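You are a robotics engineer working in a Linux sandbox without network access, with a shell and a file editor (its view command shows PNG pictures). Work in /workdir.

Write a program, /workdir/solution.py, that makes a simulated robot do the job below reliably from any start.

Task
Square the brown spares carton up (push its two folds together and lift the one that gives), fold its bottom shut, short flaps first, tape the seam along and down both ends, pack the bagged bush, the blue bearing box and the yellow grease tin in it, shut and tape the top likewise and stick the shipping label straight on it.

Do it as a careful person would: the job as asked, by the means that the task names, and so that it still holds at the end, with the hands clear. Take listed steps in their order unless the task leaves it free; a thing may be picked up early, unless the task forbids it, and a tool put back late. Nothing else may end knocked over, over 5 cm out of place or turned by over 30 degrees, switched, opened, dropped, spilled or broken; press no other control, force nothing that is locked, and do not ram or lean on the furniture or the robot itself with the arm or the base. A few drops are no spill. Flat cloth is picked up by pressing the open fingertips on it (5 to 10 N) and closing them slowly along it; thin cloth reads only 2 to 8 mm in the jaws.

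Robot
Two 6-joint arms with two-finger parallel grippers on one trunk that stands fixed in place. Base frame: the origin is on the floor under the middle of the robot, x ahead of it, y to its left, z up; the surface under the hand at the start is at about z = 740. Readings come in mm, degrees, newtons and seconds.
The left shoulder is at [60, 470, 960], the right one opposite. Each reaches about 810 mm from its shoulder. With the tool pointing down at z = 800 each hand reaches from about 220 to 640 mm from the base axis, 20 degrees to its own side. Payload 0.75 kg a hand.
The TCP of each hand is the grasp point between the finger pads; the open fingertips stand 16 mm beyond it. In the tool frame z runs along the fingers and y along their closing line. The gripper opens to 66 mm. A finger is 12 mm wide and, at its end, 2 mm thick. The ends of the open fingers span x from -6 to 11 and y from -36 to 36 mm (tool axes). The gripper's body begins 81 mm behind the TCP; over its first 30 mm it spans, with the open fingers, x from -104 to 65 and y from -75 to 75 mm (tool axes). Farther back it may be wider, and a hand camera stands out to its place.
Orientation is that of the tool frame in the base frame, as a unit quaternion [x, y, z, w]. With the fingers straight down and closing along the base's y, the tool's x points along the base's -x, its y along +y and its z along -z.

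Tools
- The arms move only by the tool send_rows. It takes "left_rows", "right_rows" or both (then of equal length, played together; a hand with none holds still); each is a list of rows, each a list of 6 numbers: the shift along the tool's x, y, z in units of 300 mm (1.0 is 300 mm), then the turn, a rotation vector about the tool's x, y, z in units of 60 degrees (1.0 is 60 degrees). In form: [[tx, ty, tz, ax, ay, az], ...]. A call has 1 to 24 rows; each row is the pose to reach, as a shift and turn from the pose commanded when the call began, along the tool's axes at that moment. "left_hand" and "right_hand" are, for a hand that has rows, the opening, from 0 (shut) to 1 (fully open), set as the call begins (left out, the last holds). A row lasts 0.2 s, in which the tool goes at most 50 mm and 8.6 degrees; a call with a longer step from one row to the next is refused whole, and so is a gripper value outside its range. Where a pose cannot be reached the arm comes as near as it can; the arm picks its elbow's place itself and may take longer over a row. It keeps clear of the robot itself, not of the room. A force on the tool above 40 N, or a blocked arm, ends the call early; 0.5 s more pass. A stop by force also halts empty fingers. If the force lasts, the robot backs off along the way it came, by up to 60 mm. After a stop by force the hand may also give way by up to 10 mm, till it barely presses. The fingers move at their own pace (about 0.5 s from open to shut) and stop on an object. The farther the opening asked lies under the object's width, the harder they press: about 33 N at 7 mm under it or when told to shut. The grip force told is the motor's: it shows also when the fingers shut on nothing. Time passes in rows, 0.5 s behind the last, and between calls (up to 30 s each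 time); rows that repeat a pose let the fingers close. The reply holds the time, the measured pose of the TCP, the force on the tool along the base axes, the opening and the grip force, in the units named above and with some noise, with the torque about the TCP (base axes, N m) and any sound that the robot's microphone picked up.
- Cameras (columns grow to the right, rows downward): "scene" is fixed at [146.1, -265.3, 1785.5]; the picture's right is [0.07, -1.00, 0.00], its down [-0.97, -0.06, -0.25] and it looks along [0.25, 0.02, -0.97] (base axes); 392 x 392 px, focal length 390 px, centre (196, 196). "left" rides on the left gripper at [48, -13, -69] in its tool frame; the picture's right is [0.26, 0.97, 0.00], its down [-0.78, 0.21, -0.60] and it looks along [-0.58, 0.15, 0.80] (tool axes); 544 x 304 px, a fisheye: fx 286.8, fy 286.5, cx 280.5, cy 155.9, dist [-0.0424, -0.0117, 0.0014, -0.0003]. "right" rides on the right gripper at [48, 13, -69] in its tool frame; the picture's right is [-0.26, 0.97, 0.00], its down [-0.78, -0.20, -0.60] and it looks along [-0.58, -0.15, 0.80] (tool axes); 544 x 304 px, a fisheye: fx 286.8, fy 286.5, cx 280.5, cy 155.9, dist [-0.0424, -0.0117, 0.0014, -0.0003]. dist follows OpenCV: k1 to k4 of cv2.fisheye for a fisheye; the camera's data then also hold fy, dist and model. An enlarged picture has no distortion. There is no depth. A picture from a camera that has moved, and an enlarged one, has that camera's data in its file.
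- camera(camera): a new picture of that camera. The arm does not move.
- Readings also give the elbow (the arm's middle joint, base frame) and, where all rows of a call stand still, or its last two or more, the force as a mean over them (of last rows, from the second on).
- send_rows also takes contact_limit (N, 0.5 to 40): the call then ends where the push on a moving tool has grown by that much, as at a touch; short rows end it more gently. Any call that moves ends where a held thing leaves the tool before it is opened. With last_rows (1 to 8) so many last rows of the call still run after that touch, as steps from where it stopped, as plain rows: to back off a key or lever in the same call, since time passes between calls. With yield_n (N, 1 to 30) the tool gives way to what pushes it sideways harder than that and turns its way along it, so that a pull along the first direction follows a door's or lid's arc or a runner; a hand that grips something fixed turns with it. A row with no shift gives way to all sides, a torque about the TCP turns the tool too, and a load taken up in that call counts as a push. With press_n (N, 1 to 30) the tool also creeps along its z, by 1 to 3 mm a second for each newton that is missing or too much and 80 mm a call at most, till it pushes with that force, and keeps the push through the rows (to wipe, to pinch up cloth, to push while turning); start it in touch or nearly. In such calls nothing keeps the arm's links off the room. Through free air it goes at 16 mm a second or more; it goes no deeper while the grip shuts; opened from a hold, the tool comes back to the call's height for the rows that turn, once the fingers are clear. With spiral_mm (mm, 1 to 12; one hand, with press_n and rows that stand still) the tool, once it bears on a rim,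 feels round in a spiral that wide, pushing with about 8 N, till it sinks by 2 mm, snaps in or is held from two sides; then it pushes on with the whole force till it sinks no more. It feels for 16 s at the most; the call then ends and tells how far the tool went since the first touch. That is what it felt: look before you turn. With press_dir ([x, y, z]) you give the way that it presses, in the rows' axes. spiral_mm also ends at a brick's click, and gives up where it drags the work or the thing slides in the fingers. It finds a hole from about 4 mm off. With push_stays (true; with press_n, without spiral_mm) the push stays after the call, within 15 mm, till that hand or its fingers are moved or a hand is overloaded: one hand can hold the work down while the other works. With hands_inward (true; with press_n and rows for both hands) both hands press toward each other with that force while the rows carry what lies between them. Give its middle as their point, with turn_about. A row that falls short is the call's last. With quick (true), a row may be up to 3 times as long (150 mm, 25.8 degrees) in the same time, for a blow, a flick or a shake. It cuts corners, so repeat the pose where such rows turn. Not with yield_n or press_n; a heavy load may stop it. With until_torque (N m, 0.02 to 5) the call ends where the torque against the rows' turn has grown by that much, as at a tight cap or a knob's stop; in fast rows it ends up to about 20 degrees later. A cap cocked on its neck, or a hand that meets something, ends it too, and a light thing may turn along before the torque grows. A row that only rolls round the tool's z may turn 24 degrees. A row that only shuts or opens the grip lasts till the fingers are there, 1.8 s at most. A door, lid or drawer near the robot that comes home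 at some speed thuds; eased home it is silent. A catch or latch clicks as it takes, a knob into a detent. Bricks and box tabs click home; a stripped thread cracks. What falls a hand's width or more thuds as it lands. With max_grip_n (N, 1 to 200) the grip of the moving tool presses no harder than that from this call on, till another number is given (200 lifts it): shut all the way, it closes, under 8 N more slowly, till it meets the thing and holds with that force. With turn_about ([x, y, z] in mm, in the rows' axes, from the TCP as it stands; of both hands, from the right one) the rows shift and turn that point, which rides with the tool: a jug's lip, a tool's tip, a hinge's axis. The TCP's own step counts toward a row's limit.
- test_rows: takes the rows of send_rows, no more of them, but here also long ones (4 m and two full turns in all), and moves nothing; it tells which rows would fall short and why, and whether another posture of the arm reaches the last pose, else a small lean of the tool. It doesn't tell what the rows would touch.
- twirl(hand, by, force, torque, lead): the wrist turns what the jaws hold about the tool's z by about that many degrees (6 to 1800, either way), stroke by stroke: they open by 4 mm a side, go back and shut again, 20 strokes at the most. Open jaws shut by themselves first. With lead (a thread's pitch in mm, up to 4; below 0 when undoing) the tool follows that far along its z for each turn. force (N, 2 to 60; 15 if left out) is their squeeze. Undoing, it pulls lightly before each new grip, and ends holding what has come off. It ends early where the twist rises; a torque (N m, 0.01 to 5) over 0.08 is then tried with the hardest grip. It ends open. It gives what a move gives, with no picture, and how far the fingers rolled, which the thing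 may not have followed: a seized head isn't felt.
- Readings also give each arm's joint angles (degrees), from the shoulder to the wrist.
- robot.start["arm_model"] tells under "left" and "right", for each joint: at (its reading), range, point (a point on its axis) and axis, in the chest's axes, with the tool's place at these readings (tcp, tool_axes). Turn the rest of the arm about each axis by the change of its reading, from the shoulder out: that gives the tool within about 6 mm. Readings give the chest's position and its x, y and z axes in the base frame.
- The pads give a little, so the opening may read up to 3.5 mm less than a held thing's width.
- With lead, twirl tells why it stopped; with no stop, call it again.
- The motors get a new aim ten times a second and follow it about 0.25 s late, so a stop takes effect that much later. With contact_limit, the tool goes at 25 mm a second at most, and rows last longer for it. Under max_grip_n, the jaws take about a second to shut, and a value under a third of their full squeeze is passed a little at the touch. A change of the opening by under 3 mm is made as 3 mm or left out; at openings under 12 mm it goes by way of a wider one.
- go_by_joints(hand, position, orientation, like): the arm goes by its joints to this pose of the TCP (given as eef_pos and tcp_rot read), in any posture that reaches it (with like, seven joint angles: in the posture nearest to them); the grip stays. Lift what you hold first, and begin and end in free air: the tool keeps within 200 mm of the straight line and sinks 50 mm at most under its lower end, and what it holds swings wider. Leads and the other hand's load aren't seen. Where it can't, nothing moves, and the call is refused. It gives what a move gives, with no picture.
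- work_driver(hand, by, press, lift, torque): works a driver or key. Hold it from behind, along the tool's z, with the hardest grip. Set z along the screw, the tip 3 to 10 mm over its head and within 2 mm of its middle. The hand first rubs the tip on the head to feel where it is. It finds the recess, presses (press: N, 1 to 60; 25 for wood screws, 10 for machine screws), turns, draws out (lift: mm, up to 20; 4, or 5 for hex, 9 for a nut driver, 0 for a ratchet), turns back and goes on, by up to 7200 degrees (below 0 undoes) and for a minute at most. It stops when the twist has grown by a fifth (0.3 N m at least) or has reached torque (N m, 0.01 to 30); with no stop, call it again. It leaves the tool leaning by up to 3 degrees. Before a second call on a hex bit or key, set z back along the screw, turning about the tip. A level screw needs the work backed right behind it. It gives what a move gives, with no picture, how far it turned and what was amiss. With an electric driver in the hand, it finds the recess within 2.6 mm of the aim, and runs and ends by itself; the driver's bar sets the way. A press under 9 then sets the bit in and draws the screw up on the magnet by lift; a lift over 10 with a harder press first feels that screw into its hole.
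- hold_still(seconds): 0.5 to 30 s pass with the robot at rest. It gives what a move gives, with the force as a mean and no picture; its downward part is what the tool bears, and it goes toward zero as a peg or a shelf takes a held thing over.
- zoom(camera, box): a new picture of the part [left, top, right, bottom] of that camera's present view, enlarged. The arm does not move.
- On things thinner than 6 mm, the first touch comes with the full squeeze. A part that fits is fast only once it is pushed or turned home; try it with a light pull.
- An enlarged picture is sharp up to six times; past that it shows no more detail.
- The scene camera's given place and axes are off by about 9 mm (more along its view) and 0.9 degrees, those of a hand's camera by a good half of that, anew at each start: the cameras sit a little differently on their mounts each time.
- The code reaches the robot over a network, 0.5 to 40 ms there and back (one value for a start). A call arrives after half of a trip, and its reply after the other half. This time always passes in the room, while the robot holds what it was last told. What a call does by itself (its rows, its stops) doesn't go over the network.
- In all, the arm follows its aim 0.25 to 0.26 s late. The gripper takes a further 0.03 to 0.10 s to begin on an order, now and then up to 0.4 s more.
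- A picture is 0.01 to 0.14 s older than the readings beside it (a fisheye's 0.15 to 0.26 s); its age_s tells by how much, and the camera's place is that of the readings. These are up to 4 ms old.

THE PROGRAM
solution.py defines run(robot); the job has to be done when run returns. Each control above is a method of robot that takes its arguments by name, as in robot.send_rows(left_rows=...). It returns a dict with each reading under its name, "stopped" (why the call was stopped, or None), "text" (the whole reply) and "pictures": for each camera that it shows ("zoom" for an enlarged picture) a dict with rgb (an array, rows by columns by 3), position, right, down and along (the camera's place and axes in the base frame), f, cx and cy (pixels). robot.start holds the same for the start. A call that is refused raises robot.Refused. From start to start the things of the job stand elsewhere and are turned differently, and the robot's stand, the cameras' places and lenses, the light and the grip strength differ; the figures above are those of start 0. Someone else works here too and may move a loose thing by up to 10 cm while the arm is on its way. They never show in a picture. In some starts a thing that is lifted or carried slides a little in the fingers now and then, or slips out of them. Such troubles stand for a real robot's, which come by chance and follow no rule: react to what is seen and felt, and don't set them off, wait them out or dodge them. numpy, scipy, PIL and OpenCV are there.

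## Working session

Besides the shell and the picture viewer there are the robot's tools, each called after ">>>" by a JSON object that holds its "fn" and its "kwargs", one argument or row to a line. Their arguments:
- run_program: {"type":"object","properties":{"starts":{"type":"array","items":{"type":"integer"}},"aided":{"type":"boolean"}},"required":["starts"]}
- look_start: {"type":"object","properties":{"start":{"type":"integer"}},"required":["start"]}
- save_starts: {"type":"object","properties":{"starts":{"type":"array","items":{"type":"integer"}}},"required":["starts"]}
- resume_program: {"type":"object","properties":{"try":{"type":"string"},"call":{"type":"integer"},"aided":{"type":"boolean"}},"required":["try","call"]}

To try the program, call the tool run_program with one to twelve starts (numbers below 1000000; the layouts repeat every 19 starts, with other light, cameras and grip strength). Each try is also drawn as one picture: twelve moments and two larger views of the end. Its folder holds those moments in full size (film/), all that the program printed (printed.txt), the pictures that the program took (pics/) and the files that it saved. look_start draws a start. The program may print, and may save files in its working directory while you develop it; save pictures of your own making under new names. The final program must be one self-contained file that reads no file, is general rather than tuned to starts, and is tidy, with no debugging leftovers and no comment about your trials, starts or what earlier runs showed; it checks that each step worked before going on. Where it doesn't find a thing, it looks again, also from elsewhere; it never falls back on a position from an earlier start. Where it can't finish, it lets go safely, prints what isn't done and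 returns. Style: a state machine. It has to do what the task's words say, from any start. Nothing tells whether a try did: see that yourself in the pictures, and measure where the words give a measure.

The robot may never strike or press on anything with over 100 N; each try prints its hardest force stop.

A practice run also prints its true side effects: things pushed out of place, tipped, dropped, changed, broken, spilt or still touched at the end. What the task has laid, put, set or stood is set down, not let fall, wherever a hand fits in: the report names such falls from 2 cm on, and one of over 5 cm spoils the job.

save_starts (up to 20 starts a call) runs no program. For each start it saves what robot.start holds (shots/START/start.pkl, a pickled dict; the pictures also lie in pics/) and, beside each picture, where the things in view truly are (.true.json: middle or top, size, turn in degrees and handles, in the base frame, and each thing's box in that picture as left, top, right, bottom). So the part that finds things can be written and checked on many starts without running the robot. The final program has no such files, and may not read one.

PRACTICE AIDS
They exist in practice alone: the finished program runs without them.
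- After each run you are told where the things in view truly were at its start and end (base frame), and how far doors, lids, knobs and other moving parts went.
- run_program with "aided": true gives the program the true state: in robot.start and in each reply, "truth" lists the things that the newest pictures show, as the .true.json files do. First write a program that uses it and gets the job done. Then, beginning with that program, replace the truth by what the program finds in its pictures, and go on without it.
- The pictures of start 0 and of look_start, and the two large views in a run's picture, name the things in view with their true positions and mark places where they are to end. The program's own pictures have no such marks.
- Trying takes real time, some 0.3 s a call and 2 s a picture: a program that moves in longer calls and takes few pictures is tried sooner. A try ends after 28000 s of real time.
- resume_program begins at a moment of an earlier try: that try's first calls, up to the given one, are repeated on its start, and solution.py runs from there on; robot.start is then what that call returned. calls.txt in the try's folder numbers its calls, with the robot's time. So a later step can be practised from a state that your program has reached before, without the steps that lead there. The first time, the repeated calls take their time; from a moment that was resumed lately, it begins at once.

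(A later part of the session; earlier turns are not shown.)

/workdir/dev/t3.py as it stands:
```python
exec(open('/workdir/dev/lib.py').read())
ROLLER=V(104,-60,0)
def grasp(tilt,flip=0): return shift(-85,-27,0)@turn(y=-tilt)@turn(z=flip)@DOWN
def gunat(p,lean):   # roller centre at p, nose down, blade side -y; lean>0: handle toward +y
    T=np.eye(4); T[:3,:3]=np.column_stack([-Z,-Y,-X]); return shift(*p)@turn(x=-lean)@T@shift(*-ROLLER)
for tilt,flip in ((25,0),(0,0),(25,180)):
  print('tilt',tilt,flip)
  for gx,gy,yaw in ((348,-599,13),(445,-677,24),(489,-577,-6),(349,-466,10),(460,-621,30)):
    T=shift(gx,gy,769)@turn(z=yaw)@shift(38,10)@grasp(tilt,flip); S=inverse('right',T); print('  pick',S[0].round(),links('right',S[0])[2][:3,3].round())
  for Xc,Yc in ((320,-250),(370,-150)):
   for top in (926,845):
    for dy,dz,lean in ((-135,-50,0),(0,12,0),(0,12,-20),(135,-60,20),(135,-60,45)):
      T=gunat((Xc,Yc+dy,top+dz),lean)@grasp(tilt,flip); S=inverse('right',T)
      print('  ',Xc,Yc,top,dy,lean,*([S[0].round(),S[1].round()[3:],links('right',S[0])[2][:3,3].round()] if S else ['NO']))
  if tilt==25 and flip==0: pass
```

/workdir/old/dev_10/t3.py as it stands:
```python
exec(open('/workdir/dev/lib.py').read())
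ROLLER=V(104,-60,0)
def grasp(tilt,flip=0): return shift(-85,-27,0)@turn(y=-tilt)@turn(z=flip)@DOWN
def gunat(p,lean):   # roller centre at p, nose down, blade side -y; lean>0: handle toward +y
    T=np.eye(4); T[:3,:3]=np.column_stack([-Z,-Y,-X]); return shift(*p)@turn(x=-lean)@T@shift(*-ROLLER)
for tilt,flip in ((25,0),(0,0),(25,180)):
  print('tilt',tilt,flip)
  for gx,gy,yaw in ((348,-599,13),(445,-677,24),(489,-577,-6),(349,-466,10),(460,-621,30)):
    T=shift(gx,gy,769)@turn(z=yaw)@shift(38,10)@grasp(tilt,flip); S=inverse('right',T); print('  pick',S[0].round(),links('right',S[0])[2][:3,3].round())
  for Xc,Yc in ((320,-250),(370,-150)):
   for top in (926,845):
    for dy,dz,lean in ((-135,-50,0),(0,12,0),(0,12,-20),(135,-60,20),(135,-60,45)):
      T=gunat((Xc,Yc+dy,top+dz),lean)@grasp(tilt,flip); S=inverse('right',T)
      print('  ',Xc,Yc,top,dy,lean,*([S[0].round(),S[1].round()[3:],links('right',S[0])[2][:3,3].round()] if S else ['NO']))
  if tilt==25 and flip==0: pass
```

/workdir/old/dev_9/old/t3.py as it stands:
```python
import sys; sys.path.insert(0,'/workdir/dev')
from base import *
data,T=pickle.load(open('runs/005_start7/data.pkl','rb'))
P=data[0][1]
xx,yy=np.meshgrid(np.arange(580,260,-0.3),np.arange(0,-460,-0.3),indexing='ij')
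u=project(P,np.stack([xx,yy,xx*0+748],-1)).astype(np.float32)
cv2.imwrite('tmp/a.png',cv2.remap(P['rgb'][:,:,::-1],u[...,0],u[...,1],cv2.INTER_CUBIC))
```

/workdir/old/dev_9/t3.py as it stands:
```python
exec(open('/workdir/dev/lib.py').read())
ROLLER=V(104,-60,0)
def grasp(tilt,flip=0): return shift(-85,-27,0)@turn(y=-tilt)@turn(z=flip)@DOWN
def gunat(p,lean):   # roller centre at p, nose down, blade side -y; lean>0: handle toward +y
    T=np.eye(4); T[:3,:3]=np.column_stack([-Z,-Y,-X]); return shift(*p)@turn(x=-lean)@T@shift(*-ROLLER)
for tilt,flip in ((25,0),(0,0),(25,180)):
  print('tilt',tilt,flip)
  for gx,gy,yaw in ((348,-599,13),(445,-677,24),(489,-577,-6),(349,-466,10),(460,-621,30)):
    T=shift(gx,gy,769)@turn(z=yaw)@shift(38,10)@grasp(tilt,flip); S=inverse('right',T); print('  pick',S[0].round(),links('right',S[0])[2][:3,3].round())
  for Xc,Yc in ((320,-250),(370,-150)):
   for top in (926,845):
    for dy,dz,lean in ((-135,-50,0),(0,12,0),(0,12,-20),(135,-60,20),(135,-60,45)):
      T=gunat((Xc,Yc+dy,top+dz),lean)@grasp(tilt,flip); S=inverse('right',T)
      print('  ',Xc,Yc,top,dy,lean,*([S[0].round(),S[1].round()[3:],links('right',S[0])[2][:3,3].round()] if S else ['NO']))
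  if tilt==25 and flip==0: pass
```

```bash
cd /workdir; cat dev/p9_job.py
```

```text
# ---------------------------------------------------------------- the job

LOOKOUTS = [V(x, y, TABLE) for x, y in ((350, 170), (380, -620), (520, 120), (330, -60), (500, -380), (300, -780), (300, 300))]
STEEP = [V(0, 0, -1), V(0.15, 0.1, -1)]
FROM_ABOVE = [V(0, 0, -1), V(0.4, 0, -1), V(0.3, 0.5, -1), V(0.3, -0.5, -1)]
STEPS = ['square the carton', 'shut and tape its bottom', *(f'pack the {name}' for name in ITEMS), 'shut and tape its top', 'stick the label on']
TRIES, VISITS = 5, 20  # within a step: the most troubles in a state, and the most times that it is entered


class Job:
    """The state machine: each state looks, acts, checks and returns the next state."""

    def __init__(self, robot):
        self.rig = Rig(robot)
        self.calibrated = False
        self.done, self.visits, self.troubles, self.troubled = set(), Counter(), Counter(), False
        self.table = self.label = self.gun = None
        self.leaflet, self.feeder, self.items = [], [], {}
        self.place, self.angle, self.slide = None, FLAT, None  # the lying carton, and how far it is to slide in the squaring
        self.stance, self.work = None, None  # the squared carton, and where it should stand
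        self.top, self.folds, self.tipped = TALL, np.zeros(4), -90  # the height and the flaps of the end that is next, and its tipping
        self.gun_home, self.gun_goal, self.then = None, None, None  # where the gun lay at first, where it is due, and what follows that
        self.stroke = None  # while the gun is in the hand: where it was taken, its transit and its lean on the last wall
        self.held = None  # hand, name and way back of a thing to pack
        self.moved = None  # the thing that was last taken
        self.label_hold = None
        self.strips = self.regrips = 0  # strips of tape on this seam, and grips on the gun in a row that would not do

    def finish(self, step):
        self.done.add(step)
        self.visits, self.troubles = Counter(), Counter()

    # ------------------------------------------------------------ what stands where

    @property
    def posture(self):
        return self.top, self.folds, self.tipped

    @property
    def unpacked(self):
        return [name for name in ITEMS if f'pack the {name}' not in self.done]

    def blocks(self, *without):
        """The obstacles on the table besides the carton. Where nothing else will do, the fingers may brush the things to pack."""
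        slack = 5 * min(2, self.troubles['pack'] + self.troubles['make_room'])
        things = {name: [item_block(name, pose, slack)] for name, pose in self.items.items() if not in_carton(pose)}
        things.update(leaflet=self.leaflet, feeder=self.feeder, gun=[] if self.gun is None else gun_blocks(self.gun))
        return [part for name, parts in things.items() if name not in without for part in parts]

    def carton(self):
        if self.stance is not None:
            return [tipped_block(self.stance, *self.posture)]
        return [] if self.place is None else [tube_block(self.place, self.angle)]

    def park(self, hands=HANDS):
        for hand in hands:
            travel(self.rig, hand, parked(self.rig.arm[hand]), self.blocks() + self.carton())

    def views(self, near, size, hands):
        """Pictures of a place and then of the whole table, from ever more standpoints."""
        if near is not None:
            yield self.rig.look(near, size)
        yield self.rig.see('scene')
        for point in [near] * (near is not None) + LOOKOUTS:
            hand = min(hands, key=lambda hand: norm(point - SHOULDER[hand]))
            with suppress(Trouble):
                yield look_from(self.rig, hand, point, FROM_ABOVE, 380, self.blocks() + self.carton())

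    def seek(self, what, find, near=None, size=400, hands=HANDS):
        """What find() makes out in the first picture that shows it."""
        for view in self.views(near, size, hands):
            found = find(view)
            if found is not None:
                return found
        raise Trouble(f'the {what} is not to be seen')

    def locate_flat(self):
        self.park()
        self.place = self.seek('flat carton', flat_carton)
        self.place = self.seek('flat carton', flat_carton, lying(*self.place, FLAT)[:3, 3], 620)

    def locate_tube(self, angles):
        self.park()
        found = self.seek('carton', lambda view: find_tube(view, self.place, angles), lying(*self.place, 60)[:3, 3], 620)
        self.place, self.angle = found[:3], found[3]
        say('TUBE', found); tr(self.rig)  # DEV

    def locate_carton(self, hands=HANDS):
        self.park(hands)
        self.stance, self.tipped = self.seek('carton', lambda view: find_stance(view, self.stance, *self.posture),
                                             self.stance[:3, 3] + Z * self.top * 0.7, 520, hands)
        check_stance(self)  # DEV

    def locate_item(self, name):
        def find(view):
            """A thing that the carton hides in part would seem to stand elsewhere."""
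            pose = find_item(view, name, self.table)
            sight = pose is not None and np.linspace(pose[:3, 3], view.pose[:3, 3], 80)
            return pose if pose is not None and gap(sight[sight[:, 2] > TABLE + 100], self.carton()) > 20 else None

        self.items[name] = self.seek(name, find, self.items[name][:3, 3] if name in self.items else None)
        check_item(self, name)  # DEV

    def locate_label(self):
        rough = self.seek('label', lambda view: find_label(view, level(500, 0, TABLE + FEEDER_HEIGHT), 600, 900))
        self.label = self.seek('label', lambda view: find_label(view, rough, 240, 240), rough[:3, 3], 260)
        self.feeder = feeder_blocks(self.label)

    def locate_gun(self):
        """Find the gun, and look at it from close above until it lies in the picture's middle; twice if it seems to have fallen."""
        point, last = None if self.gun is None else apply(self.gun, GUN_MIDDLE), None
        for attempt in range(5):
            if point is None:
                point = self.seek('tape gun', lambda view: spot_red(view, self.table), hands=['right'])
            view = look_from(self.rig, 'right', point, FROM_ABOVE[attempt % 3:], 350, self.blocks() + self.carton(), WIDE_SIGHT)
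            self.gun, aim = find_gun(view, self.table), point
            point = spot_red(view, self.table) if self.gun is None else apply(self.gun, GUN_MIDDLE)
            if self.gun is not None:
                if norm((point - aim)[:2]) < 60 and (lies_flat(self.gun) or last is not None and abs(last[2, 2] - self.gun[2, 2]) < 0.5):
                    check_gun(self)  # DEV
                    return
                last = self.gun
        raise Trouble('the tape gun is not to be made out')

    # ------------------------------------------------------------ moving things

    def free_spots(self, name, sweep):
        """Places on the table for a thing, clear of the sweep and of all else; first those which both hands reach best."""
        blocks, spots = [TRUNK, *self.blocks(name), *self.carton()], []
        for spot in grid(level(380, 100), 320, 400, 20).reshape(-1, 3):
            room = min(gap(np.r_[spot + 20 * Z, 36][None], blocks), gap(sweep, [item_block(name, shift(*spot))]) - 10)
            if room > 15 and inside(self.table, spot) > 36 and norm(spot - self.items[name][:3, 3]) > 25:
                spots.append((norm(spot[:2] - V(320, 90)) + 4 * max(0, 45 - room), *spot[:2]))
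        return [level(x, y, TABLE, 15 + 30 * (rank % 3)) for rank, (_, x, y) in enumerate(sorted(spots))]

    def plan_move(self, hand, name, source, target):
        stance = self.work if self.stance is None else self.stance
        carton = open_carton(stance, LOW + FLAP - CARD) if in_carton(target) else self.carton()
        return plan_carry(self.rig.arm[hand], name, source, target, self.blocks(name) + carton)

    def walled_in(self, name):
        """Whether the standing carton would leave the hands hardly any room to take the thing."""
        blocks = self.blocks(*ITEMS) + [carton_block(self.work, LOW + FLAP)]
        return all(plan_carry(arm, name, self.items[name], self.items[name], blocks)[0] > 160 for arm in self.rig.arm.values())

    def berth(self, name):
        """The thing's place in the carton; another's, if its own is taken."""
        stance = self.work if self.stance is None else self.stance
        packed = [item_block(*item) for item in self.items.items() if in_carton(item[1])]
        return max((stance @ BERTHS[other] for other in (name, *ITEMS)), key=lambda T: min(gap(T[None, :3, 3] + 10 * Z, packed), 20))

    def close_in(self, hand, name, target):
        """Go and look at a thing from close by, until the hand has a way that puts it right between the jaws; that way and the plan."""
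        rig, arm = self.rig, self.rig.arm[hand]
        for _ in range(3):
            source = self.items[name]
            _, plan = self.plan_move(hand, name, source, target)
            expect(plan, f'the {hand} hand finds no way to move the {name}')
            pick, above = plan[0]
            travel(rig, hand, above, self.blocks() + self.carton())
            rig.grip({hand: 66}, 2)
            seen = find_item(rig.see(hand), name, self.table, source)
            self.items[name] = seen = source if seen is None else seen
            check_item(self, name)  # DEV
            off, across, askew = (seen - source)[:3, 3], (source @ pick)[:3, 1], (name == BOX) * wrap(heading(seen) - heading(source), 90)
            way = item_way(hand, name, shift(*across * (off @ across)) @ source @ turn(z=askew), pick, True)
            if norm(off) < 14 and abs(askew) < 15 and follow(arm, way, above) is not None:
                return way, plan
        raise Trouble(f'the {name} is not where it seems to be')

    def carry(self, hand, name, target):
        way, (_, (put, over)) = self.close_in(hand, name, target)
        self.held, self.moved = (hand, name, way), name
        grasp_item(self.rig, hand, name, way)
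        travel(self.rig, hand, over, self.blocks(name) + self.carton())
        release_item(self.rig, hand, name, item_way(hand, name, target, put, False))
        self.held, self.items[name] = None, target

    def set_aside(self, name, sweep, handy):
        """Move a thing to a free spot; if handy, to one from which it can be packed. Tells whether there was one."""
        source, spots = self.items[name], self.free_spots(name, sweep)
        if handy:
            costs = V(*(self.plan_move('right', name, spot, self.berth(name))[0] + rank for rank, spot in enumerate(spots[:45])))
            spots = [spots[rank] for rank in np.argsort(costs) if costs[rank] < np.inf]
        for spot in spots[:12] if handy else spots[:96:8]:
            cost, hand = min((self.plan_move(hand, name, source, spot)[0], hand) for hand in HANDS)
            if cost < np.inf:
                say('ASIDE', name, hand, source[:2, 3], spot[:2, 3], handy)  # DEV
                self.carry(hand, name, spot)
                return True
        return False

    def set_upright(self):
        """Stand the carton upright where it should stand. If the hands cannot turn it over on the way, only carry it there."""
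        for angle in (180, 0) if self.tipped == -180 else (-self.tipped,):
            plan = plan_turn(self.rig, self.stance, self.work, self.posture, angle, self.blocks())
            if all(q is not None for _, _, q in plan.values()):
                turn_carton(self.rig, self.stance, self.work, plan, self.blocks() + self.carton())
                self.stance, self.tipped = self.work, self.tipped + angle
                return
        raise Trouble('the arms find no clear way to turn the carton')

    def astray(self, strict=False):
        """Look at the carton, and set it back if it has wandered or tipped; tells whether it had. After a trouble, less will do."""
        self.locate_carton()
        off, (far, askew), self.troubled = local(self.work, self.stance), (12, 4) if strict or self.troubled else (45, 15), False
        if not self.tipped and norm(off[:2]) < far and abs(off[5] - 2) < askew:
            return False
        say('ASTRAY', off, self.tipped)  # DEV
        self.set_upright()
        return True

    def plan_taping(self, gun, stance, spare=6):
        return lies_flat(gun) and plan_gun(self.rig.arm['right'], gun, stance, self.top, self.table, self.blocks('gun', *ITEMS), spare)

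    def move_gun(self, goal):
        """Bring the gun to the goal, or a step nearer to lying flat there."""
        say('NUDGE', self.gun[:2, 3], round(heading(self.gun)), self.gun[2, :3], '->', goal[:2, 3], round(heading(goal)))  # DEV
        blocks, self.gun_goal = self.blocks('gun') + self.carton(), goal
        if abs(self.gun[2, 2]) < 0.5:
            tip_gun(self.rig, self.gun, self.table, blocks)
        else:
            (shift_gun if lies_flat(self.gun) else swing_gun)(self.rig, self.gun, goal, blocks)
            self.gun = goal

    def lay_gun_back(self):
        rig, (place, way, _) = self.rig, self.stroke
        nearest = int(np.argmin([norm(local(rig.aim('right'), T)) for T in way]))
        rig.move({'right': way[nearest::-1]}, step=25, swing=5.5, push={'right': gun_push(place, GRIP)})
        release_gun(rig, place)
        self.gun, self.gun_goal, self.stroke = place, None, None

    def set_gun_handy(self, stance, sweep, then):
        places = handy_gun_places(self.gun, self.table, self.blocks('gun') + self.carton(), sweep)
        goal = next((T for T in places[:6] if self.plan_taping(T, stance)), None)
        expect(goal is not None, 'there is no way to lead the tape gun over the carton')
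        self.move_gun(goal)
        return self.lay_gun(goal, then)

    def lay_gun(self, goal, then):
        self.gun_goal, self.then = goal, then
        return self.place_gun

    # ------------------------------------------------------------ states: getting ready

    def survey(self):
        self.park()
        views = [self.rig.see(camera) for camera in ('scene', *HANDS)]
        self.table = find_table(views)
        self.locate_label()
        self.leaflet = leaflet_blocks(find_leaflet(views[0], self.label))
        self.locate_flat()
        if not self.calibrated:
            return self.calibrate
        self.gun = find_gun(views[2], self.table)
        self.locate_gun()
        self.gun_home = self.gun
        for name in ITEMS:
            self.locate_item(name)
        return self.make_room

    def calibrate(self):
        calibrate(self.rig, self.place, self.blocks())
        self.calibrated = True
        return self.survey

    def make_room(self):
        """Move the gun, the things to pack and the flat carton until there is room to open the carton."""
        self.locate_flat()
        self.work = plan_stance(self.rig, self.table, self.blocks(*ITEMS))
        loose = [(50, gun_blocks(self.gun))] + [(12, [item_block(*item)]) for item in self.items.items()]
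        goal, self.slide = plan_squaring(self.rig, self.place, self.table, self.blocks('gun', *ITEMS), loose)
< truncated lines 275-293 >

    def square(self):
        slide, self.slide = self.slide, None
        if slide is None:
            self.locate_tube((FLAT, 45, 85))
            if self.angle < 15:
                self.angle = FLAT
                return self.make_room
            slide = next((s for s in (0, 45, 90, 135) if gap(squaring_sweep(self.place, s), self.blocks()) > 6), 0)
        if self.angle < 72:
            self.place, self.angle = square_carton(self.rig, self.place, self.angle, slide, self.blocks()), 85
            self.locate_tube((85, 50))
        expect(72 < self.angle < 108, 'the carton springs back from square')
        self.stance = level(*lying(*self.place, self.angle)[:2, 3], TABLE, self.place[2])
        self.finish('square the carton')
        return self.stand_up

    def stand_up(self):
        """Stand the carton on its top flaps."""
        self.set_upright()
        return self.fold_shorts

    def fold_shorts(self):
        if self.astray():
            return self.fold_shorts
        fold_short_flaps(self.rig, self.stance, self.top, self.blocks())
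        self.folds = V(42, 0, 42, 0)
        return self.crease_shorts

    def crease_shorts(self):
        for flap, side in ((0, 1), (2, -1)):
            if self.folds[flap] < 90:
                if self.astray():
                    return self.crease_shorts
                crease_short_flap(self.rig, self.stance, self.top, side, self.blocks())
                self.folds[flap] = 95
        return self.ready_gun

    def ready_gun(self):
        """Before the left hand is tied up, see that carton and gun lie so that the right hand can tape."""
        if self.astray():
            return self.ready_gun
        self.locate_gun()
        if self.plan_taping(self.gun, self.stance):
            return self.fold_longs
        return self.ready_gun if self.astray(strict=True) else self.set_gun_handy(self.stance, work_room(self.stance), self.ready_gun)

    def fold_longs(self):
        self.locate_carton()
        fold_long_flaps(self.rig, self.stance, self.top, self.blocks())
        self.folds[:] = 90
        return self.take_gun

    # ------------------------------------------------------------ states: the tape

    def take_gun(self):
        """The left hand holds the flaps down meanwhile."""
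        rig = self.rig
        self.locate_carton(['right'])
        expect(abs(local(self.stance, rig.pose('left'))[0]) < 17, 'the left hand does not hold both flaps')
        self.locate_gun()
        plan = self.plan_taping(self.gun, self.stance, 0)
        expect(plan, 'the tape gun does not lie handy')
        lean, via, above = plan
        travel(rig, 'right', above, self.blocks() + self.carton())
        way, self.gun_goal = gun_transit(self.gun, stroke_way(self.stance, self.top, lean)[0], *via), self.gun
        grasp_gun(rig, self.gun)
        tilting, self.stroke, self.gun = gun_tilting(self.gun), (self.gun, way, lean), None
        rig.move({'right': tilting}, step=12, swing=4, push={'right': gun_push(tilting[-1] @ inv(GRIP), GRIP)})
        rig.move({'right': way}, step=25, swing=5.5, push={'right': gun_push(way[-1] @ inv(GRIP), GRIP)})
        return self.tape

    def tape(self):
        """See how the gun sits in the jaws; tape if it sits well, else take it anew. Where only the look fails again and again, tape."""
        rig = self.rig
        rig.stay(['right'], 1)
        expect(rig.width('right') > 10, 'the tape gun has slipped out of the jaws')
        grip = gun_in_hand(rig.see('right'), rig.pose('right'), GRIP)
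        if grip is not None: say('   gun in hand: roller', apply(GRIP @ inv(grip), ROLLER) - ROLLER, local(GRIP, grip)); inhand(rig, grip)  # DEV
        grip = GRIP if grip is None and self.regrips >= 3 else grip
        if grip is not None and norm(local(GRIP, grip)[:3]) < 12 and HANDLE[0] < rig.width('right') < HANDLE[1]:
            spares = {lean: spare_reach(rig.arm['right'], stroke_way(self.stance, self.top, lean, grip)) for lean in LAST_LEANS}
            if spares[LAST_LEANS[-1]] > -16:
                self.regrips = 0
                lean = min(self.stroke[2], next((lean for lean in spares if spares[lean] > 4), LAST_LEANS[-1]))
                Stroke(rig, self.stance, self.top, grip, STRIPS[self.strips]).run(lean)
                return self.return_gun
        print('tape: the tape gun has slid in the jaws')
        say('SLID')  # DEV
        self.regrips += 1
        self.lay_gun_back()
        return self.take_gun

    def return_gun(self):
        self.lay_gun_back()
        self.let_go('left')
        return self.check_tape

    def place_gun(self):
        """See that the gun lies flat at its goal, wherever it lies or has fallen; then go on."""
        if self.stance is not None:
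            self.locate_carton()
        self.locate_gun()
        off = local(self.gun_goal, self.gun)
        if norm(off[:2]) > 25 or norm(off[3:]) > 12:
            self.move_gun(self.gun_goal)
            return self.place_gun
        self.gun_goal = None
        return self.then

    def check_tape(self):
        if self.astray():
            return self.check_tape
        seam = self.stance[:3, 3] + Z * self.top
        view = self.rig.look(seam, 330)
        if unit(view.pose[:3, 3] - seam)[2] < cos(35):
            view = look_from(self.rig, 'right', seam, FROM_ABOVE, 330, self.blocks() + self.carton())
        keep(view, 'seam%d' % self.rig.robot.n)  # DEV
        shares = [taped(view, self.stance @ shift(z=self.top) @ turn(z=90), 2 * END - 12)]
        for hand, side in SIDE.items():
            wall = self.stance @ facing((0, side * END, self.top - 25), side * Y, X)
            directions = [self.stance[:3, :3] @ V(x, -side, -0.7) for x in (0, 0.35, -0.35, 0.7)]
            view = look_from(self.rig, hand, wall[:3, 3], directions, 230, self.blocks() + self.carton())
            keep(view, 'wall%d' % self.rig.robot.n)  # DEV
            shares.append(taped(view, wall, 40))
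        say('TAPE', V(*shares) * 100)  # DEV
        self.strips += 1
        if shares[0] > 0.85 and min(shares) > 0.6:
            self.finish('shut and tape its ' + ('bottom' if self.top == TALL else 'top'))
        else:
            print('check_tape: the tape does not cover the seam and both ends')
            if self.strips < len(STRIPS):
                return self.ready_gun
            if shares[0] < 0.5:
                return None
        self.strips = 0
        return self.turn_over if self.top == TALL else self.lay_gun(self.gun_home, self.take_label)

    def turn_over(self):
        self.top, self.folds, self.tipped = LOW, np.zeros(4), -180
        self.set_upright()
        return self.pack

    # ------------------------------------------------------------ states: the contents

    def pack(self):
        """Pack the next thing, or first bring it within the right hand's reach."""
        if self.astray():
            return self.pack
        for name in self.unpacked:
            self.locate_item(name)
        for name in self.unpacked[::-1 if self.troubles['pack'] > 2 else 1]:
            if self.plan_move('right', name, self.items[name], self.berth(name))[1]:
                self.carry('right', name, self.berth(name))
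                return self.check_packed
            if self.set_aside(name, work_room(self.stance), True):
                return self.pack
        expect(not self.unpacked, 'the hands find no way to pack the rest')
        return self.fold_shorts

    def check_packed(self):
        """Look down into the carton. A thing that was set down in there and is nowhere else, lies hidden."""
        name = self.moved
        if name not in self.unpacked:
            return self.pack
        view = look_from(self.rig, 'right', self.stance[:3, 3] + 20 * Z, STEEP, 360, self.blocks() + self.carton())
        found = find_packed(view, name, self.stance)
        say('   PACKED', name, found is not None)  # DEV
        if found is not None:
            self.items[name] = found
            check_item(self, name)  # DEV
        elif in_carton(self.items[name]):
            self.park()
            with suppress(Trouble):
                self.locate_item(name)
        if in_carton(self.items[name]):
            self.finish(f'pack the {name}')
        return self.pack

    # ------------------------------------------------------------ states: the label

    def take_label(self):
        rig = self.rig
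        if self.astray():
            return self.take_label
        self.locate_label()
        blocks = self.blocks() + self.carton()
        with suppress(Trouble):
            seen = find_label(look_from(rig, 'left', self.label[:3, 3], FROM_ABOVE, 230, blocks), self.label, 200, 160)
            check_label(self, self.label); seen is None or check_label(self, seen)  # DEV
            self.label = self.label if seen is None else seen
        cost, (flip, aside, pitch, across), q = plan_label(rig.arm['left'], self.label, self.stance, self.blocks('feeder'))
        say('LABEL plan', round(min(cost, 999)), flip, aside, pitch, across)  # DEV
        expect(q is not None, 'the left arm finds no clear way to the label')
        self.label_hold = flip, aside, across
        travel(rig, 'left', q, blocks)
        peel_label(rig, peeling_way(self.label, flip, aside, pitch))
        rig.move({'left': laying_way(label_spot(self.stance, across), flip, aside)[0]}, step=25)
        return self.stick_label

    def stick_label(self):
        """See how the label hangs in the jaws; the left hand lays it on, the right one presses it down."""
        rig, (*hold, across) = self.rig, self.label_hold
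        spot = label_spot(self.stance, across)
        rig.settle(['left'])
        hanging = hanging_label(spot)
        seen = find_label(rig.look(hanging[:3, 3], 300), hanging, 220, 180, 18)
        check_label(self, hanging); say('   hangs', seen is not None and local(hanging, seen))  # DEV
        if seen is None and find_label(rig.look(self.label[:3, 3], 260), self.label, 200, 160) is not None:
            print('stick_label: the label is still on its feeder')
            self.let_go('left')
            return self.take_label
        _, y, _, _, _, yaw = np.zeros(6) if seen is None else local(hanging, seen)
        way = laying_way(spot @ inv(level(0, y * (abs(y) > 8), 0, yaw * (abs(yaw) > 4.5))), *hold)

        def make(*dabbing):
            return [dab_at(spot, x, z, *dabbing) for x, z in ((130, 90), (40, 30), (40, 0), (-50, 0))]

        dabbing, q = choose(rig.arm['right'], make, itertools.product((15, 30), (1, -1)), self.blocks(), 50)
        travel(rig, 'right', q, self.blocks() + self.carton())
        rig.grip({'right': 50}, 2)
        rig.move({'left': way[1:4]}, step=7)
        for x in (40, 15):
            dab(rig, spot, x, *dabbing)
        rig.move({'left': way[4]}, step=2, grip={'left': 14})
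        rig.move({'left': way[5]}, step=5)
        rig.move({'left': way[6]}, step=20)
        for x in (-8, -30, -50):
            dab(rig, spot, x, *dabbing)
        rig.move({'right': shift(z=20) @ rig.aim('right')}, step=8, push={'right': NO_PUSH})
        withdraw(rig, 'right')
        return self.check_label

    def check_label(self):
        self.locate_carton()
        lid = self.stance @ shift(z=self.top)
        label = self.seek('label', lambda view: find_label(view, lid @ turn(z=90), 280, 210), lid[:3, 3], 330)
        off = local(lid, label)
        say('LABEL', off); pic(self.rig, 'end', lid[:3, 3], 330); check_label(self, lid)  # DEV
        expect(abs(wrap(off[5], 90)) < 6, 'the label is askew')
        self.park()
        self.finish('stick the label on')
        return None

    # ------------------------------------------------------------ troubles

    def lift_out(self, hand):
        """Raise a hand that is in the carton straight out of it."""
        here = self.rig.aim(hand)
        if self.stance is not None and gap(hand_hull(here)[-2:, :3], self.carton()) < -8:
            with suppress(Trouble):
                self.rig.move({hand: shift(z=TABLE + self.top + FLAP + 10 - here[2, 3]) @ here}, step=20)

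    def let_go(self, hand):
        """Take a hand off whatever it presses or holds."""
        rig, arm = self.rig, self.rig.arm[hand]
        if arm.push.any():
            with suppress(Trouble):
                rig.move({hand: shift(z=-20 * np.sign(arm.push[2])) @ arm.aim}, step=10, push={hand: NO_PUSH})
        if rig.reading[hand + '_grasp_force'] > 5:
            with suppress(Trouble):
                rig.grip({hand: rig.width(hand) + 12})
        arm.load = NO_LOAD
        self.lift_out(hand)
        if arm.pose[2, 3] < TABLE + 300:
            withdraw(rig, hand)

    def put_down(self):
        """Lay what a hand still carries back where it was taken."""
        rig = self.rig
        if self.stroke and rig.width('right') > 10:
            rig.move({'right': shift(z=40) @ rig.aim('right')}, step=15, push={'right': gun_push(rig.aim('right') @ inv(GRIP), GRIP)})
            self.lay_gun_back()
        if self.held and rig.width(self.held[0]) > 25 and len(rig.arm[self.held[0]].load):
            hand, name, way = self.held
            self.lift_out(hand)
            withdraw(rig, hand, 100)
            travel(rig, hand, choose(rig.arm[hand], lambda: way, [()], [])[1], self.blocks(name) + self.carton())
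            release_item(rig, hand, name, way)

    def clear_hands(self):
        with suppress(Trouble):
            self.put_down()
        self.stroke = self.held = None
        for hand in HANDS[::-1]:
            self.let_go(hand)
            with suppress(Trouble):
                self.park([hand])

    def recover(self, state, trouble):
        """Let go safely after a trouble; returns the state to go on from, or None."""
        print(f'{state.__name__}: {trouble}')
        self.troubles[state.__name__] += 1
        self.troubled = True
        self.clear_hands()
        if self.troubles[state.__name__] >= TRIES:
            self.gun_goal = None
            return self.then if state == self.place_gun else None
        then = {self.stand_up: self.fold_shorts, self.fold_longs: self.ready_gun, self.take_gun: self.ready_gun, self.tape: self.check_tape,
                self.return_gun: self.check_tape, self.turn_over: self.pack, self.pack: self.check_packed,
                self.stick_label: self.check_label}.get(state, state)
        return then if self.gun_goal is None or state == self.place_gun else self.lay_gun(self.gun_goal, then)


def run(robot):
    job = Job(robot)
    state = job.survey
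    while state and job.visits[state.__name__] < VISITS:
        job.visits[state.__name__] += 1
        try:
            state = state()
        except Trouble as trouble:
            state = job.recover(state, trouble)
    job.clear_hands()
    left = [step for step in STEPS if step not in job.done]
    print('Not done: ' + '; '.join(left) if left else 'Done.')
```

```bash
cd /workdir; cat tmp/stroke.sh; tmp/stroke.sh 098_start34 2 | cut -c1-150; echo; tmp/stroke.sh 094_start34 1 | cut -c1-150
```

```text
#!/bin/bash
# stroke.sh RUN n : n-th stroke's log
awk -v n=$2 '/gun in hand/{k++} k==n{print} k==n&&/^TAPE/{exit}' runs/$1/log.txt | grep -E "^#|gun in hand|INHAND|TROUBLE|TAPE|STOP|stance err" | sed -e 's/  */ /g' -e 's/\[ /[/g' -e 's/ \]/]/g' -e 's/roller //' | cut -c1-${3:-120}
 gun in hand: [-1.1 -1.1 -15.7] [0.9 0.2 0.6 0.8 5.3 0.]
 INHAND mid [2.6 3.4 1.7] handle [2.8 1.8 0.9] roller~ [2.4 5.7 3.] w 21.9 22.1
# 328 [-165.7 -57. -50.] [0. 0.] [6.2 -165.9 -57.] w 21.9 felt -0.1 L [6. 95. 205.]
# 329 [-141.7 -57. -50.] [0. 0.] [6.1 -141.4 -57.8] w 21.9 felt -0.7 L [6. 94. 206.]
# 330 [-135.7 -57. -50.] [6. 0.] [6.2 -134.3 -56.5] w 21.9 felt 3.5 L [6. 94. 206.]
# 331 [-135.7 -57. -50.] [8.3 0.] [6.5 -133. -55.5] w 21.9 felt 4.6 L [6. 94. 206.]
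# 332 [-135.7 -57. -50.] [9.3 0.] [6.3 -130.2 -54.5] w 22.1 felt 4.9 L [6. 94. 206.]
# 333 [-135.7 -40. -50.] [9.3 0.] [5.7 -123.5 -37.8] w 23.2 felt 4.3 L [6. 95. 206.]
# 334 [-135.7 -23. -50.] [9.3 0.] [5.2 -123. -21.1] w 23.2 felt 4.6 L [5. 95. 205.]
# 335 [-135.7 -7. -50.] [9.3 0.] [5.7 -123.3 -3.8] w 23.2 felt 4.4 L [5. 95. 205.]
# 338 [-106.1 19. 10.] [0. 0.] [9.5 -104.8 23.5] w 21.9 felt -0.2 L [5. 95. 205.]
# 339 [-106.1 14. 10.] [1. -9.] [4.9 -104.7 13.6] w 21.9 felt 1.0 L [5. 95. 205.]
# 340 [-75. 13.6 14.] [0. -9.] [3.3 -76.4 12.6] w 21.9 felt 1.0 L [5. 95. 205.]
# 341 [-30. 12.6 17.] [0. -9.] [5.3 -36.5 11.4] w 21.9 felt 2.2 L [5. 95. 205.]
# 342 [10. 11.4 18.] [0. -9.] [6.8 2.3 10.6] w 21.9 felt -3.0 L [5. 95. 205.]
# 347 [50. 10.8 20.] [0. -9.] [6.6 42.3 9.6] w 21.9 felt -3.2 L [65. 95. 205.]
# 348 [90. 9.6 22.] [0. -9.] [6.5 81.7 9.5] w 21.9 felt -3.5 L [65. 95. 204.]
# 349 [126.9 9.5 22.] [0. -9.] [5.4 111.6 5.1] w 23.2 felt -3.9 L [66. 95. 204.]
# 350 [126.9 14. 26.] [0. 0.] [6.1 128.4 13.7] w 21.9 felt 0.1 L [66. 95. 204.]
# 352 [141.6 -17. 71.] [0. 0.] [6.1 140.3 -14.1] w 21.9 felt -0.3 L [66. 95. 204.]
# 353 [133.6 -17. 71.] [-6. 0.] [6.3 134.7 -19.1] w 22.4 felt 3.2 L [66. 95. 204.]
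# 354 [133.6 -17. 71.] [-8.5 0.] [7.3 127.3 -17.1] w 23.8 felt 6.1 L [66. 95. 204.]
# 355 [133.6 -31. 71.] [-8.5 0.] [7.1 126.8 -25.3] w 23.8 felt 4.7 L [66. 95. 204.]
# 356 [133.6 -45. 71.] [-8.5 0.] [6.5 127. -39.] w 23.8 felt 4.0 L [66. 95. 204.]
# 357 [133.6 -57. 71.] [-8.5 0.] [6.2 127.1 -50.9] w 23.5 felt 4.7 L [66. 95. 204.]
# 359 [143.9 -52. 22.] [-3. 0.] [8.6 134.5 -48.2] w 23.5 felt 0.2 L [66. 95. 204.]
# 360 [161.9 -52. 45.] [0. 0.] [5.4 162.4 -50.7] w 23.5 felt -0.3 L [68. 95. 204.]
# 361 [167.9 50. 30.] [0. 0.] [7.2 167.5 49.3] w 23.5 felt -0.1 L [68. 95. 204.]
# 362 [-190.7 45. 0.] [0. 0.] [6.3 -194.7 45.6] w 23.0 felt 0.1 L [68. 95. 204.]
#370 down r p [390 -595 761] e [1.7 -1.3 3.3] F [-2 1 2] w 21.9 q [-34 24 140 114 26 29]
 stance err [-1.7 -3.4 -0.8]
TAPE [0. 54.5 72.7]

 gun in hand: [-0.4 0.2 -27.8] [-0.7 0. 1.1 0.8 9.7 0.6]
 INHAND mid [2.5 4.3 1.4] handle [1.8 3.6 -0.8] roller~ [3.5 5.5 4.8] w 21.9 22.1
# 231 [-165.7 -57. -50.] [0. 0.] [-0.3 -165.6 -54.7] w 21.9 felt -0.2 L [0. 94. 205.]
# 232 [-141.7 -57. -50.] [0. 0.] [-0.9 -139.5 -55.3] w 21.9 felt 0.1 L [0. 94. 205.]
# 233 [-135.7 -57. -50.] [5. 0.] [-0.1 -131.3 -55.4] w 21.9 felt 3.5 L [0. 94. 205.]
# 234 [-135.7 -57. -50.] [7.3 0.] [0.3 -130. -53.] w 21.9 felt 5.0 L [0. 94. 205.]
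# 235 [-135.7 -40. -50.] [7.3 0.] [-0.3 -126.1 -36.5] w 22.4 felt 4.1 L [-1. 94. 206.]
# 236 [-135.7 -40. -50.] [8.8 0.] [-0.1 -126.1 -34.4] w 22.7 felt 5.4 L [-1. 94. 205.]
# 237 [-135.7 -20. -50.] [8.8 0.] [-0.3 -121.4 -15.8] w 23.2 felt 4.6 L [-1. 94. 205.]
# 238 [-135.7 -4. -50.] [8.8 0.] [-0.8 -120.9 1.6] w 23.2 felt 4.4 L [-1. 94. 205.]
# 241 [-103.1 19. 10.] [0. 0.] [3.2 -100.4 24.3] w 21.9 felt -0.1 L [-1. 94. 205.]
# 242 [-103.1 14. 10.] [1. -9.] [-3.6 -94.1 12.5] w 21.9 felt -0.1 L [-1. 94. 205.]
# 243 [-75. 12.5 14.] [0. -9.] [-2.8 -72.8 11.6] w 21.9 felt 0.5 L [-1. 94. 205.]
# 244 [-30. 11.6 17.] [0. -9.] [-1.2 -29.6 10.3] w 21.9 felt 1.8 L [-1. 94. 205.]
# 245 [10. 10.3 18.] [0. -9.] [-2.3 11.3 9.6] w 21.9 felt -2.2 L [-1. 94. 205.]
# 250 [50. 10.1 20.] [0. -9.] [-0.3 50.2 9.6] w 21.9 felt -2.6 L [69. 95. 205.]
# 251 [90. 9.6 22.] [0. -9.] [-1. 92.1 9.5] w 21.9 felt -3.0 L [69. 95. 205.]
# 252 [129.9 9.5 22.] [0. -9.] [-6.9 138. 0.2] w 21.9 felt -0.3 L [69. 94. 205.]
# 253 [129.9 14. 26.] [0. 0.] [-0.4 135.8 16.9] w 21.9 felt -0.3 L [69. 94. 205.]
# 255 [144.6 -17. 67.] [0. 0.] [0.5 148. -15.8] w 21.9 felt -0.4 L [69. 95. 204.]
# 256 [136.6 -17. 67.] [-5. 0.] [-0.2 138.3 -16.9] w 21.9 felt 2.1 L [69. 94. 205.]
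# 257 [136.6 -17. 67.] [-7.5 0.] [0.9 134.1 -16.1] w 22.4 felt 3.6 L [69. 94. 205.]
# 258 [136.6 -17. 67.] [-9.7 0.] [1. 130.2 -15.2] w 23.0 felt 3.1 L [69. 94. 205.]
# 259 [136.6 -31. 67.] [-9.7 0.] [1.3 126.4 -19.5] w 23.2 felt 3.2 L [69. 94. 205.]
# 260 [136.6 -45. 67.] [-9.7 0.] [1. 125.8 -36.6] w 23.2 felt 4.2 L [70. 94. 205.]
# 261 [136.6 -57. 67.] [-9.7 0.] [2.3 125.2 -48.] w 23.2 felt 4.0 L [70. 94. 205.]
# 263 [146.4 -52. 22.] [-3. 0.] [3. 137.6 -48.9] w 23.2 felt -0.3 L [70. 94. 205.]
# 264 [164.4 -52. 45.] [0. 0.] [0.1 170.1 -49.7] w 23.2 felt -0.2 L [70. 94. 205.]
# 265 [170.4 50. 30.] [0. 0.] [-0.2 175.2 51.3] w 23.2 felt -0.2 L [70. 94. 205.]
# 266 [-190.7 45. 0.] [0. 0.] [0.2 -192.3 48.8] w 23.2 felt 0.3 L [70. 94. 205.]
#274 down r p [382 -599 762] e [1.7 -0.3 3.7] F [-2 0 3] w 21.9 q [-35 24 141 112 27 30]
 stance err [-4.1 -4.2 -0.5]
TAPE [100. 100. 100.]
```

```bash
cd /workdir; grep -E "^TAPE|gun in hand|INHAND|stance err" runs/098_start34/log.txt | grep -B3 "^TAPE" | sed -e 's/  */ /g' | cut -c1-110 | grep -v "^--" | grep -v "stance err" ; tmp/stroke.sh 098_start34 1 | cut -c1-100; ls runs/098_start34/ck_* | tr '\n' ' ' | sed 's#runs/098_start34/##g'; cat tmp/t3.py | head -40
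```

```text
 gun in hand: roller [ -1.1 -0.8 -15.1] [ 1.2 -0.8 0.6 0.4 5. 0.3]
 INHAND mid [2.5 4.3 1.9] handle [2.6 3.2 1. ] roller~ [2.3 5.9 3.4] w 21.9 21.7
TAPE [0. 0. 0.]
 gun in hand: roller [ -1.1 -1.1 -15.7] [0.9 0.2 0.6 0.8 5.3 0. ]
 INHAND mid [2.6 3.4 1.7] handle [2.8 1.8 0.9] roller~ [2.4 5.7 3. ] w 21.9 22.1
TAPE [ 0. 54.5 72.7]
 gun in hand: roller [ -2.8 -2.7 -10.7] [ 2.1 -2.1 2.4 0.9 4. 0.4]
 INHAND mid [3.6 5.4 1.1] handle [ 3.9 4.2 -0.1] roller~ [3.2 7.1 2.8] w 21.9 22.3
TAPE [100. 100. 100.]
 gun in hand: roller [-1.5 -1. -6.6] [ 1.5 -1.3 1.1 0.6 2.3 0.5]
 INHAND mid [ 2.8 3.8 -0.2] handle [ 2. 2.6 -0.4] roller~ [4. 5.7 0.1] w 21.9 22.0
TAPE [ 0. 0. 18.2]
 gun in hand: roller [ -2. 0. -12.6] [ 2. -0.1 1.2 0.5 4.2 0.4]
 INHAND mid [2. 2.3 0.7] handle [ 2.2 2.4 -0.7] roller~ [1.8 2.3 2.8] w 21.9 21.8
TAPE [ 0. 54.5 63.6]
 gun in hand: roller [ -2.1 -1.7 -14.1] [ 1.9 -1.2 1.4 0.4 4.7 0.1]
 INHAND mid [2.6 3.8 0. ] handle [ 2.7 2.5 -0.2] roller~ [2.5 5.7 0.4] w 21.9 21.9
TAPE [ 0. 54.5 63.6]
 gun in hand: roller [-1.8 -3.1 -6.1] [ 1.3 -2.6 1.6 0.6 2.3 0.2]
 INHAND mid [ 3.7 5.5 -0.6] handle [ 4.1 3.9 -0.6] roller~ [ 3.1 7.8 -0.7] w 21.9 22.0
TAPE [ 0. 54.5 100. ]
 gun in hand: roller [ -1.9 -1.6 -23.8] [ 1.4 -1.2 1.1 0.3 7.9 0.1]
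 INHAND mid [2. 4.2 0.4] handle [2.4 2.5 0.5] roller~ [1.3 6.7 0.2] w 21.9 22.0
TAPE [ 0. 100. 100.]
 gun in hand: [-1.1 -0.8 -15.1] [1.2 -0.8 0.6 0.4 5. 0.3]
 INHAND mid [2.5 4.3 1.9] handle [2.6 3.2 1.] roller~ [2.3 5.9 3.4] w 21.9 21.7
# 231 [-165.7 -57. -50.] [0. 0.] [0. -164.5 -55.7] w 21.9 felt -0.4 L [1. 94. 205.]
# 232 [-141.7 -57. -50.] [0. 0.] [1. -139.5 -57.7] w 21.9 felt -0.4 L [1. 94. 205.]
# 233 [-135.7 -57. -50.] [6. 0.] [0.4 -133.7 -56.3] w 21.9 felt 4.3 L [1. 94. 205.]
# 234 [-135.7 -57. -50.] [7.3 0.] [1.1 -133.1 -54.8] w 21.9 felt 5.0 L [1. 94. 205.]
# 235 [-135.7 -40. -50.] [7.3 0.] [1.6 -126.8 -38.2] w 22.7 felt 4.7 L [1. 94. 205.]
# 236 [-135.7 -23. -50.] [7.3 0.] [-0.4 -125. -20.3] w 23.0 felt 4.0 L [1. 94. 205.]
# 237 [-135.7 -7. -50.] [7.3 0.] [-0.4 -125.1 -4.] w 23.0 felt 4.4 L [1. 94. 205.]
# 240 [-106.3 19. 10.] [0. 0.] [2.8 -104.8 22.3] w 21.9 felt -0.0 L [1. 94. 205.]
# 241 [-106.3 14. 10.] [1. -9.] [-0.3 -103.5 13.5] w 21.9 felt 0.5 L [1. 94. 205.]
# 242 [-75. 13.5 14.] [0. -9.] [-2.2 -77.1 12.5] w 21.9 felt 1.2 L [1. 94. 205.]
# 243 [-30. 12.5 17.] [0. -9.] [1.7 -35.8 11.5] w 21.9 felt 2.7 L [1. 94. 205.]
# 244 [10. 11.5 18.] [0. -9.] [1.5 5.3 11.3] w 21.9 felt -2.8 L [1. 94. 205.]
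# 249 [50. 10.3 20.] [0. -9.] [2.8 45.3 10.1] w 21.9 felt -2.9 L [69. 95. 205.]
# 250 [90. 10.1 22.] [0. -9.] [1.9 84.9 9.3] w 21.9 felt -3.4 L [69. 95. 205.]
# 251 [126.7 9.3 22.] [0. -9.] [3.4 119. 9.9] w 21.9 felt -3.5 L [69. 95. 205.]
# 252 [126.7 14. 26.] [0. 0.] [2. 128.5 14.9] w 21.9 felt 0.0 L [69. 95. 204.]
# 254 [141.4 -17. 71.] [0. 0.] [0.7 142.1 -13.] w 21.9 felt -0.6 L [70. 95. 204.]
# 255 [133.4 -17. 71.] [-6. 0.] [-0.4 133.3 -17.8] w 22.7 felt 3.4 L [70. 95. 204.]
# 256 [133.4 -17. 71.] [-8.4 0.] [1.7 125. -18.4] w 23.2 felt 3.7 L [70. 95. 204.]
# 257 [133.4 -31. 71.] [-8.4 0.] [2. 123.8 -25.1] w 23.2 felt 3.5 L [70. 95. 204.]
# 258 [133.4 -45. 71.] [-8.4 0.] [1.3 123.2 -38.8] w 23.2 felt 3.4 L [70. 95. 204.]
# 259 [133.4 -57. 71.] [-8.4 0.] [1.2 123.1 -49.5] w 23.2 felt 2.5 L [70. 95. 204.]
# 261 [142.7 -52. 22.] [-3. 0.] [2.4 135.6 -48.9] w 23.2 felt -0.1 L [70. 95. 204.]
# 262 [160.7 -52. 45.] [0. 0.] [0.4 163. -50.4] w 23.2 felt -0.2 L [70. 95. 204.]
# 263 [166.7 50. 30.] [0. 0.] [0.4 169. 48.5] w 23.2 felt -0.7 L [71. 95. 204.]
# 264 [-190.7 45. 0.] [0. 0.] [3.6 -190. 45.1] w 23.0 felt 0.3 L [71. 96. 205.]
#272 down r p [382 -597 761] e [1.6 0.8 3.2] F [-1 1 1] w 21.9 q [-35 24 141 112 27 29]
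 stance err [-2.1 1. 0.]
TAPE [0. 0. 0.]
ck_000_survey.pkl ck_010_calibrate.pkl ck_056_survey.pkl ck_074_make_room.pkl ck_095_place_gun.pkl ck_098_make_room.pkl ck_1008_take_gun.pkl ck_1024_tape.pkl ck_1062_return_gun.pkl ck_1074_check_tape.pkl ck_1084_ready_gun.pkl ck_1090_fold_longs.pkl ck_1107_take_gun.pkl ck_1121_tape.pkl ck_1161_return_gun.pkl ck_1173_check_tape.pkl ck_117_make_room.pkl ck_120_square.pkl ck_145_stand_up.pkl ck_156_fold_shorts.pkl ck_167_crease_shorts.pkl ck_186_ready_gun.pkl ck_191_fold_longs.pkl ck_210_take_gun.pkl ck_226_tape.pkl ck_264_return_gun.pkl ck_276_check_tape.pkl ck_286_ready_gun.pkl ck_292_fold_longs.pkl ck_309_take_gun.pkl ck_323_tape.pkl ck_362_return_gun.pkl ck_374_check_tape.pkl ck_384_ready_gun.pkl ck_390_fold_longs.pkl ck_407_take_gun.pkl ck_423_tape.pkl ck_463_return_gun.pkl ck_475_check_tape.pkl ck_485_turn_over.pkl ck_497_pack.pkl ck_519_pack.pkl ck_541_check_packed.pkl ck_544_pack.pkl ck_564_pack.pkl ck_586_check_packed.pkl ck_589_pack.pkl ck_608_pack.pkl ck_628_check_packed.pkl ck_631_pack.pkl ck_633_fold_shorts.pkl ck_641_crease_shorts.pkl ck_660_ready_gun.pkl ck_665_fold_longs.pkl ck_685_take_gun.pkl ck_699_tape.pkl ck_738_return_gun.pkl ck_750_check_tape.pkl ck_760_ready_gun.pkl ck_766_fold_longs.pkl ck_783_take_gun.pkl ck_797_tape.pkl ck_837_return_gun.pkl ck_849_check_tape.pkl ck_859_ready_gun.pkl ck_865_fold_longs.pkl ck_882_take_gun.pkl ck_896_tape.pkl ck_934_return_gun.pkl ck_946_check_tape.pkl ck_956_ready_gun.pkl ck_981_place_gun.pkl ck_986_ready_gun.pkl ck_991_fold_longs.pkl import re,glob,numpy as np
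num=lambda s:[float(x) for x in re.findall(r'-?\d+\.?\d*',s)]
rows=[]
for f in sorted(glob.glob('runs/09[48]_start*/log.txt')):
    cur=None; se=None; k=0
    for l in open(f):
        if 'stance err' in l and cur is None: se=num(l)
        if 'gun in hand' in l: cur=dict(piv=num(l)[7],R=[],L=[],T=[],se=se,ih=None); k+=1
        if cur is None: continue
        if 'INHAND' in l: cur['ih']=num(l)
        m=re.match(r'# \d+ \[\s*(\S+)\s+(\S+)\s+(\S+?)\s*\] \[\s*(\S+)\s+(\S+?)\s*\] roller \[\s*(\S+)\s+(\S+)\s+(\S+?)\s*\] w (\S+) felt (\S+)',l)
        if m:
            y,z,lean,fy,fz,rx,ry,rz,w,felt=map(float,m.groups())
            if fy>=5 and felt>2 and z<-10: cur['R'].append((rx,felt,z))
            if fy<=-5 and felt>1: cur['L'].append((rx,felt,z,-fy,lean))
            if fz<0: cur['T'].append((rx,rz))
        if l.startswith('TAPE'):
            t=num(l); c=cur; cur=None
            if not c['ih'] or not c['R']: continue
            off=-c['ih'][8]+c['se'][0]
            last=lambda a:np.array(list({e[2]:e for e in a}.values()))
            s='%-13s %d piv %5.1f ih %5.1f se %4.1f | R x %5.1f f %.1f %3d'%(f.split('/')[1],k,c['piv'],-c['ih'][8],c['se'][0],off+last(c['R'])[:,0].mean(),last(c['R'])[:,1].min(),t[2])
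            if c['T']: s+=' | T %5.1f %3d'%(off+np.mean([e[0] for e in c['T'][1:]] or [0]),t[0])
            if c['L']: a=last(c['L']); s+=' | L x %5.1f f %.1f/%.1f p %.1f l%d %3d'%(off+a[:,0].mean(),a[:,1].min(),a[:,1].mean(),a[:,3].mean(),a[0,4],t[1])
            rows.append((off+last(c['R'])[:,0].mean(),s))
for _,s in sorted(rows): print(s)
```

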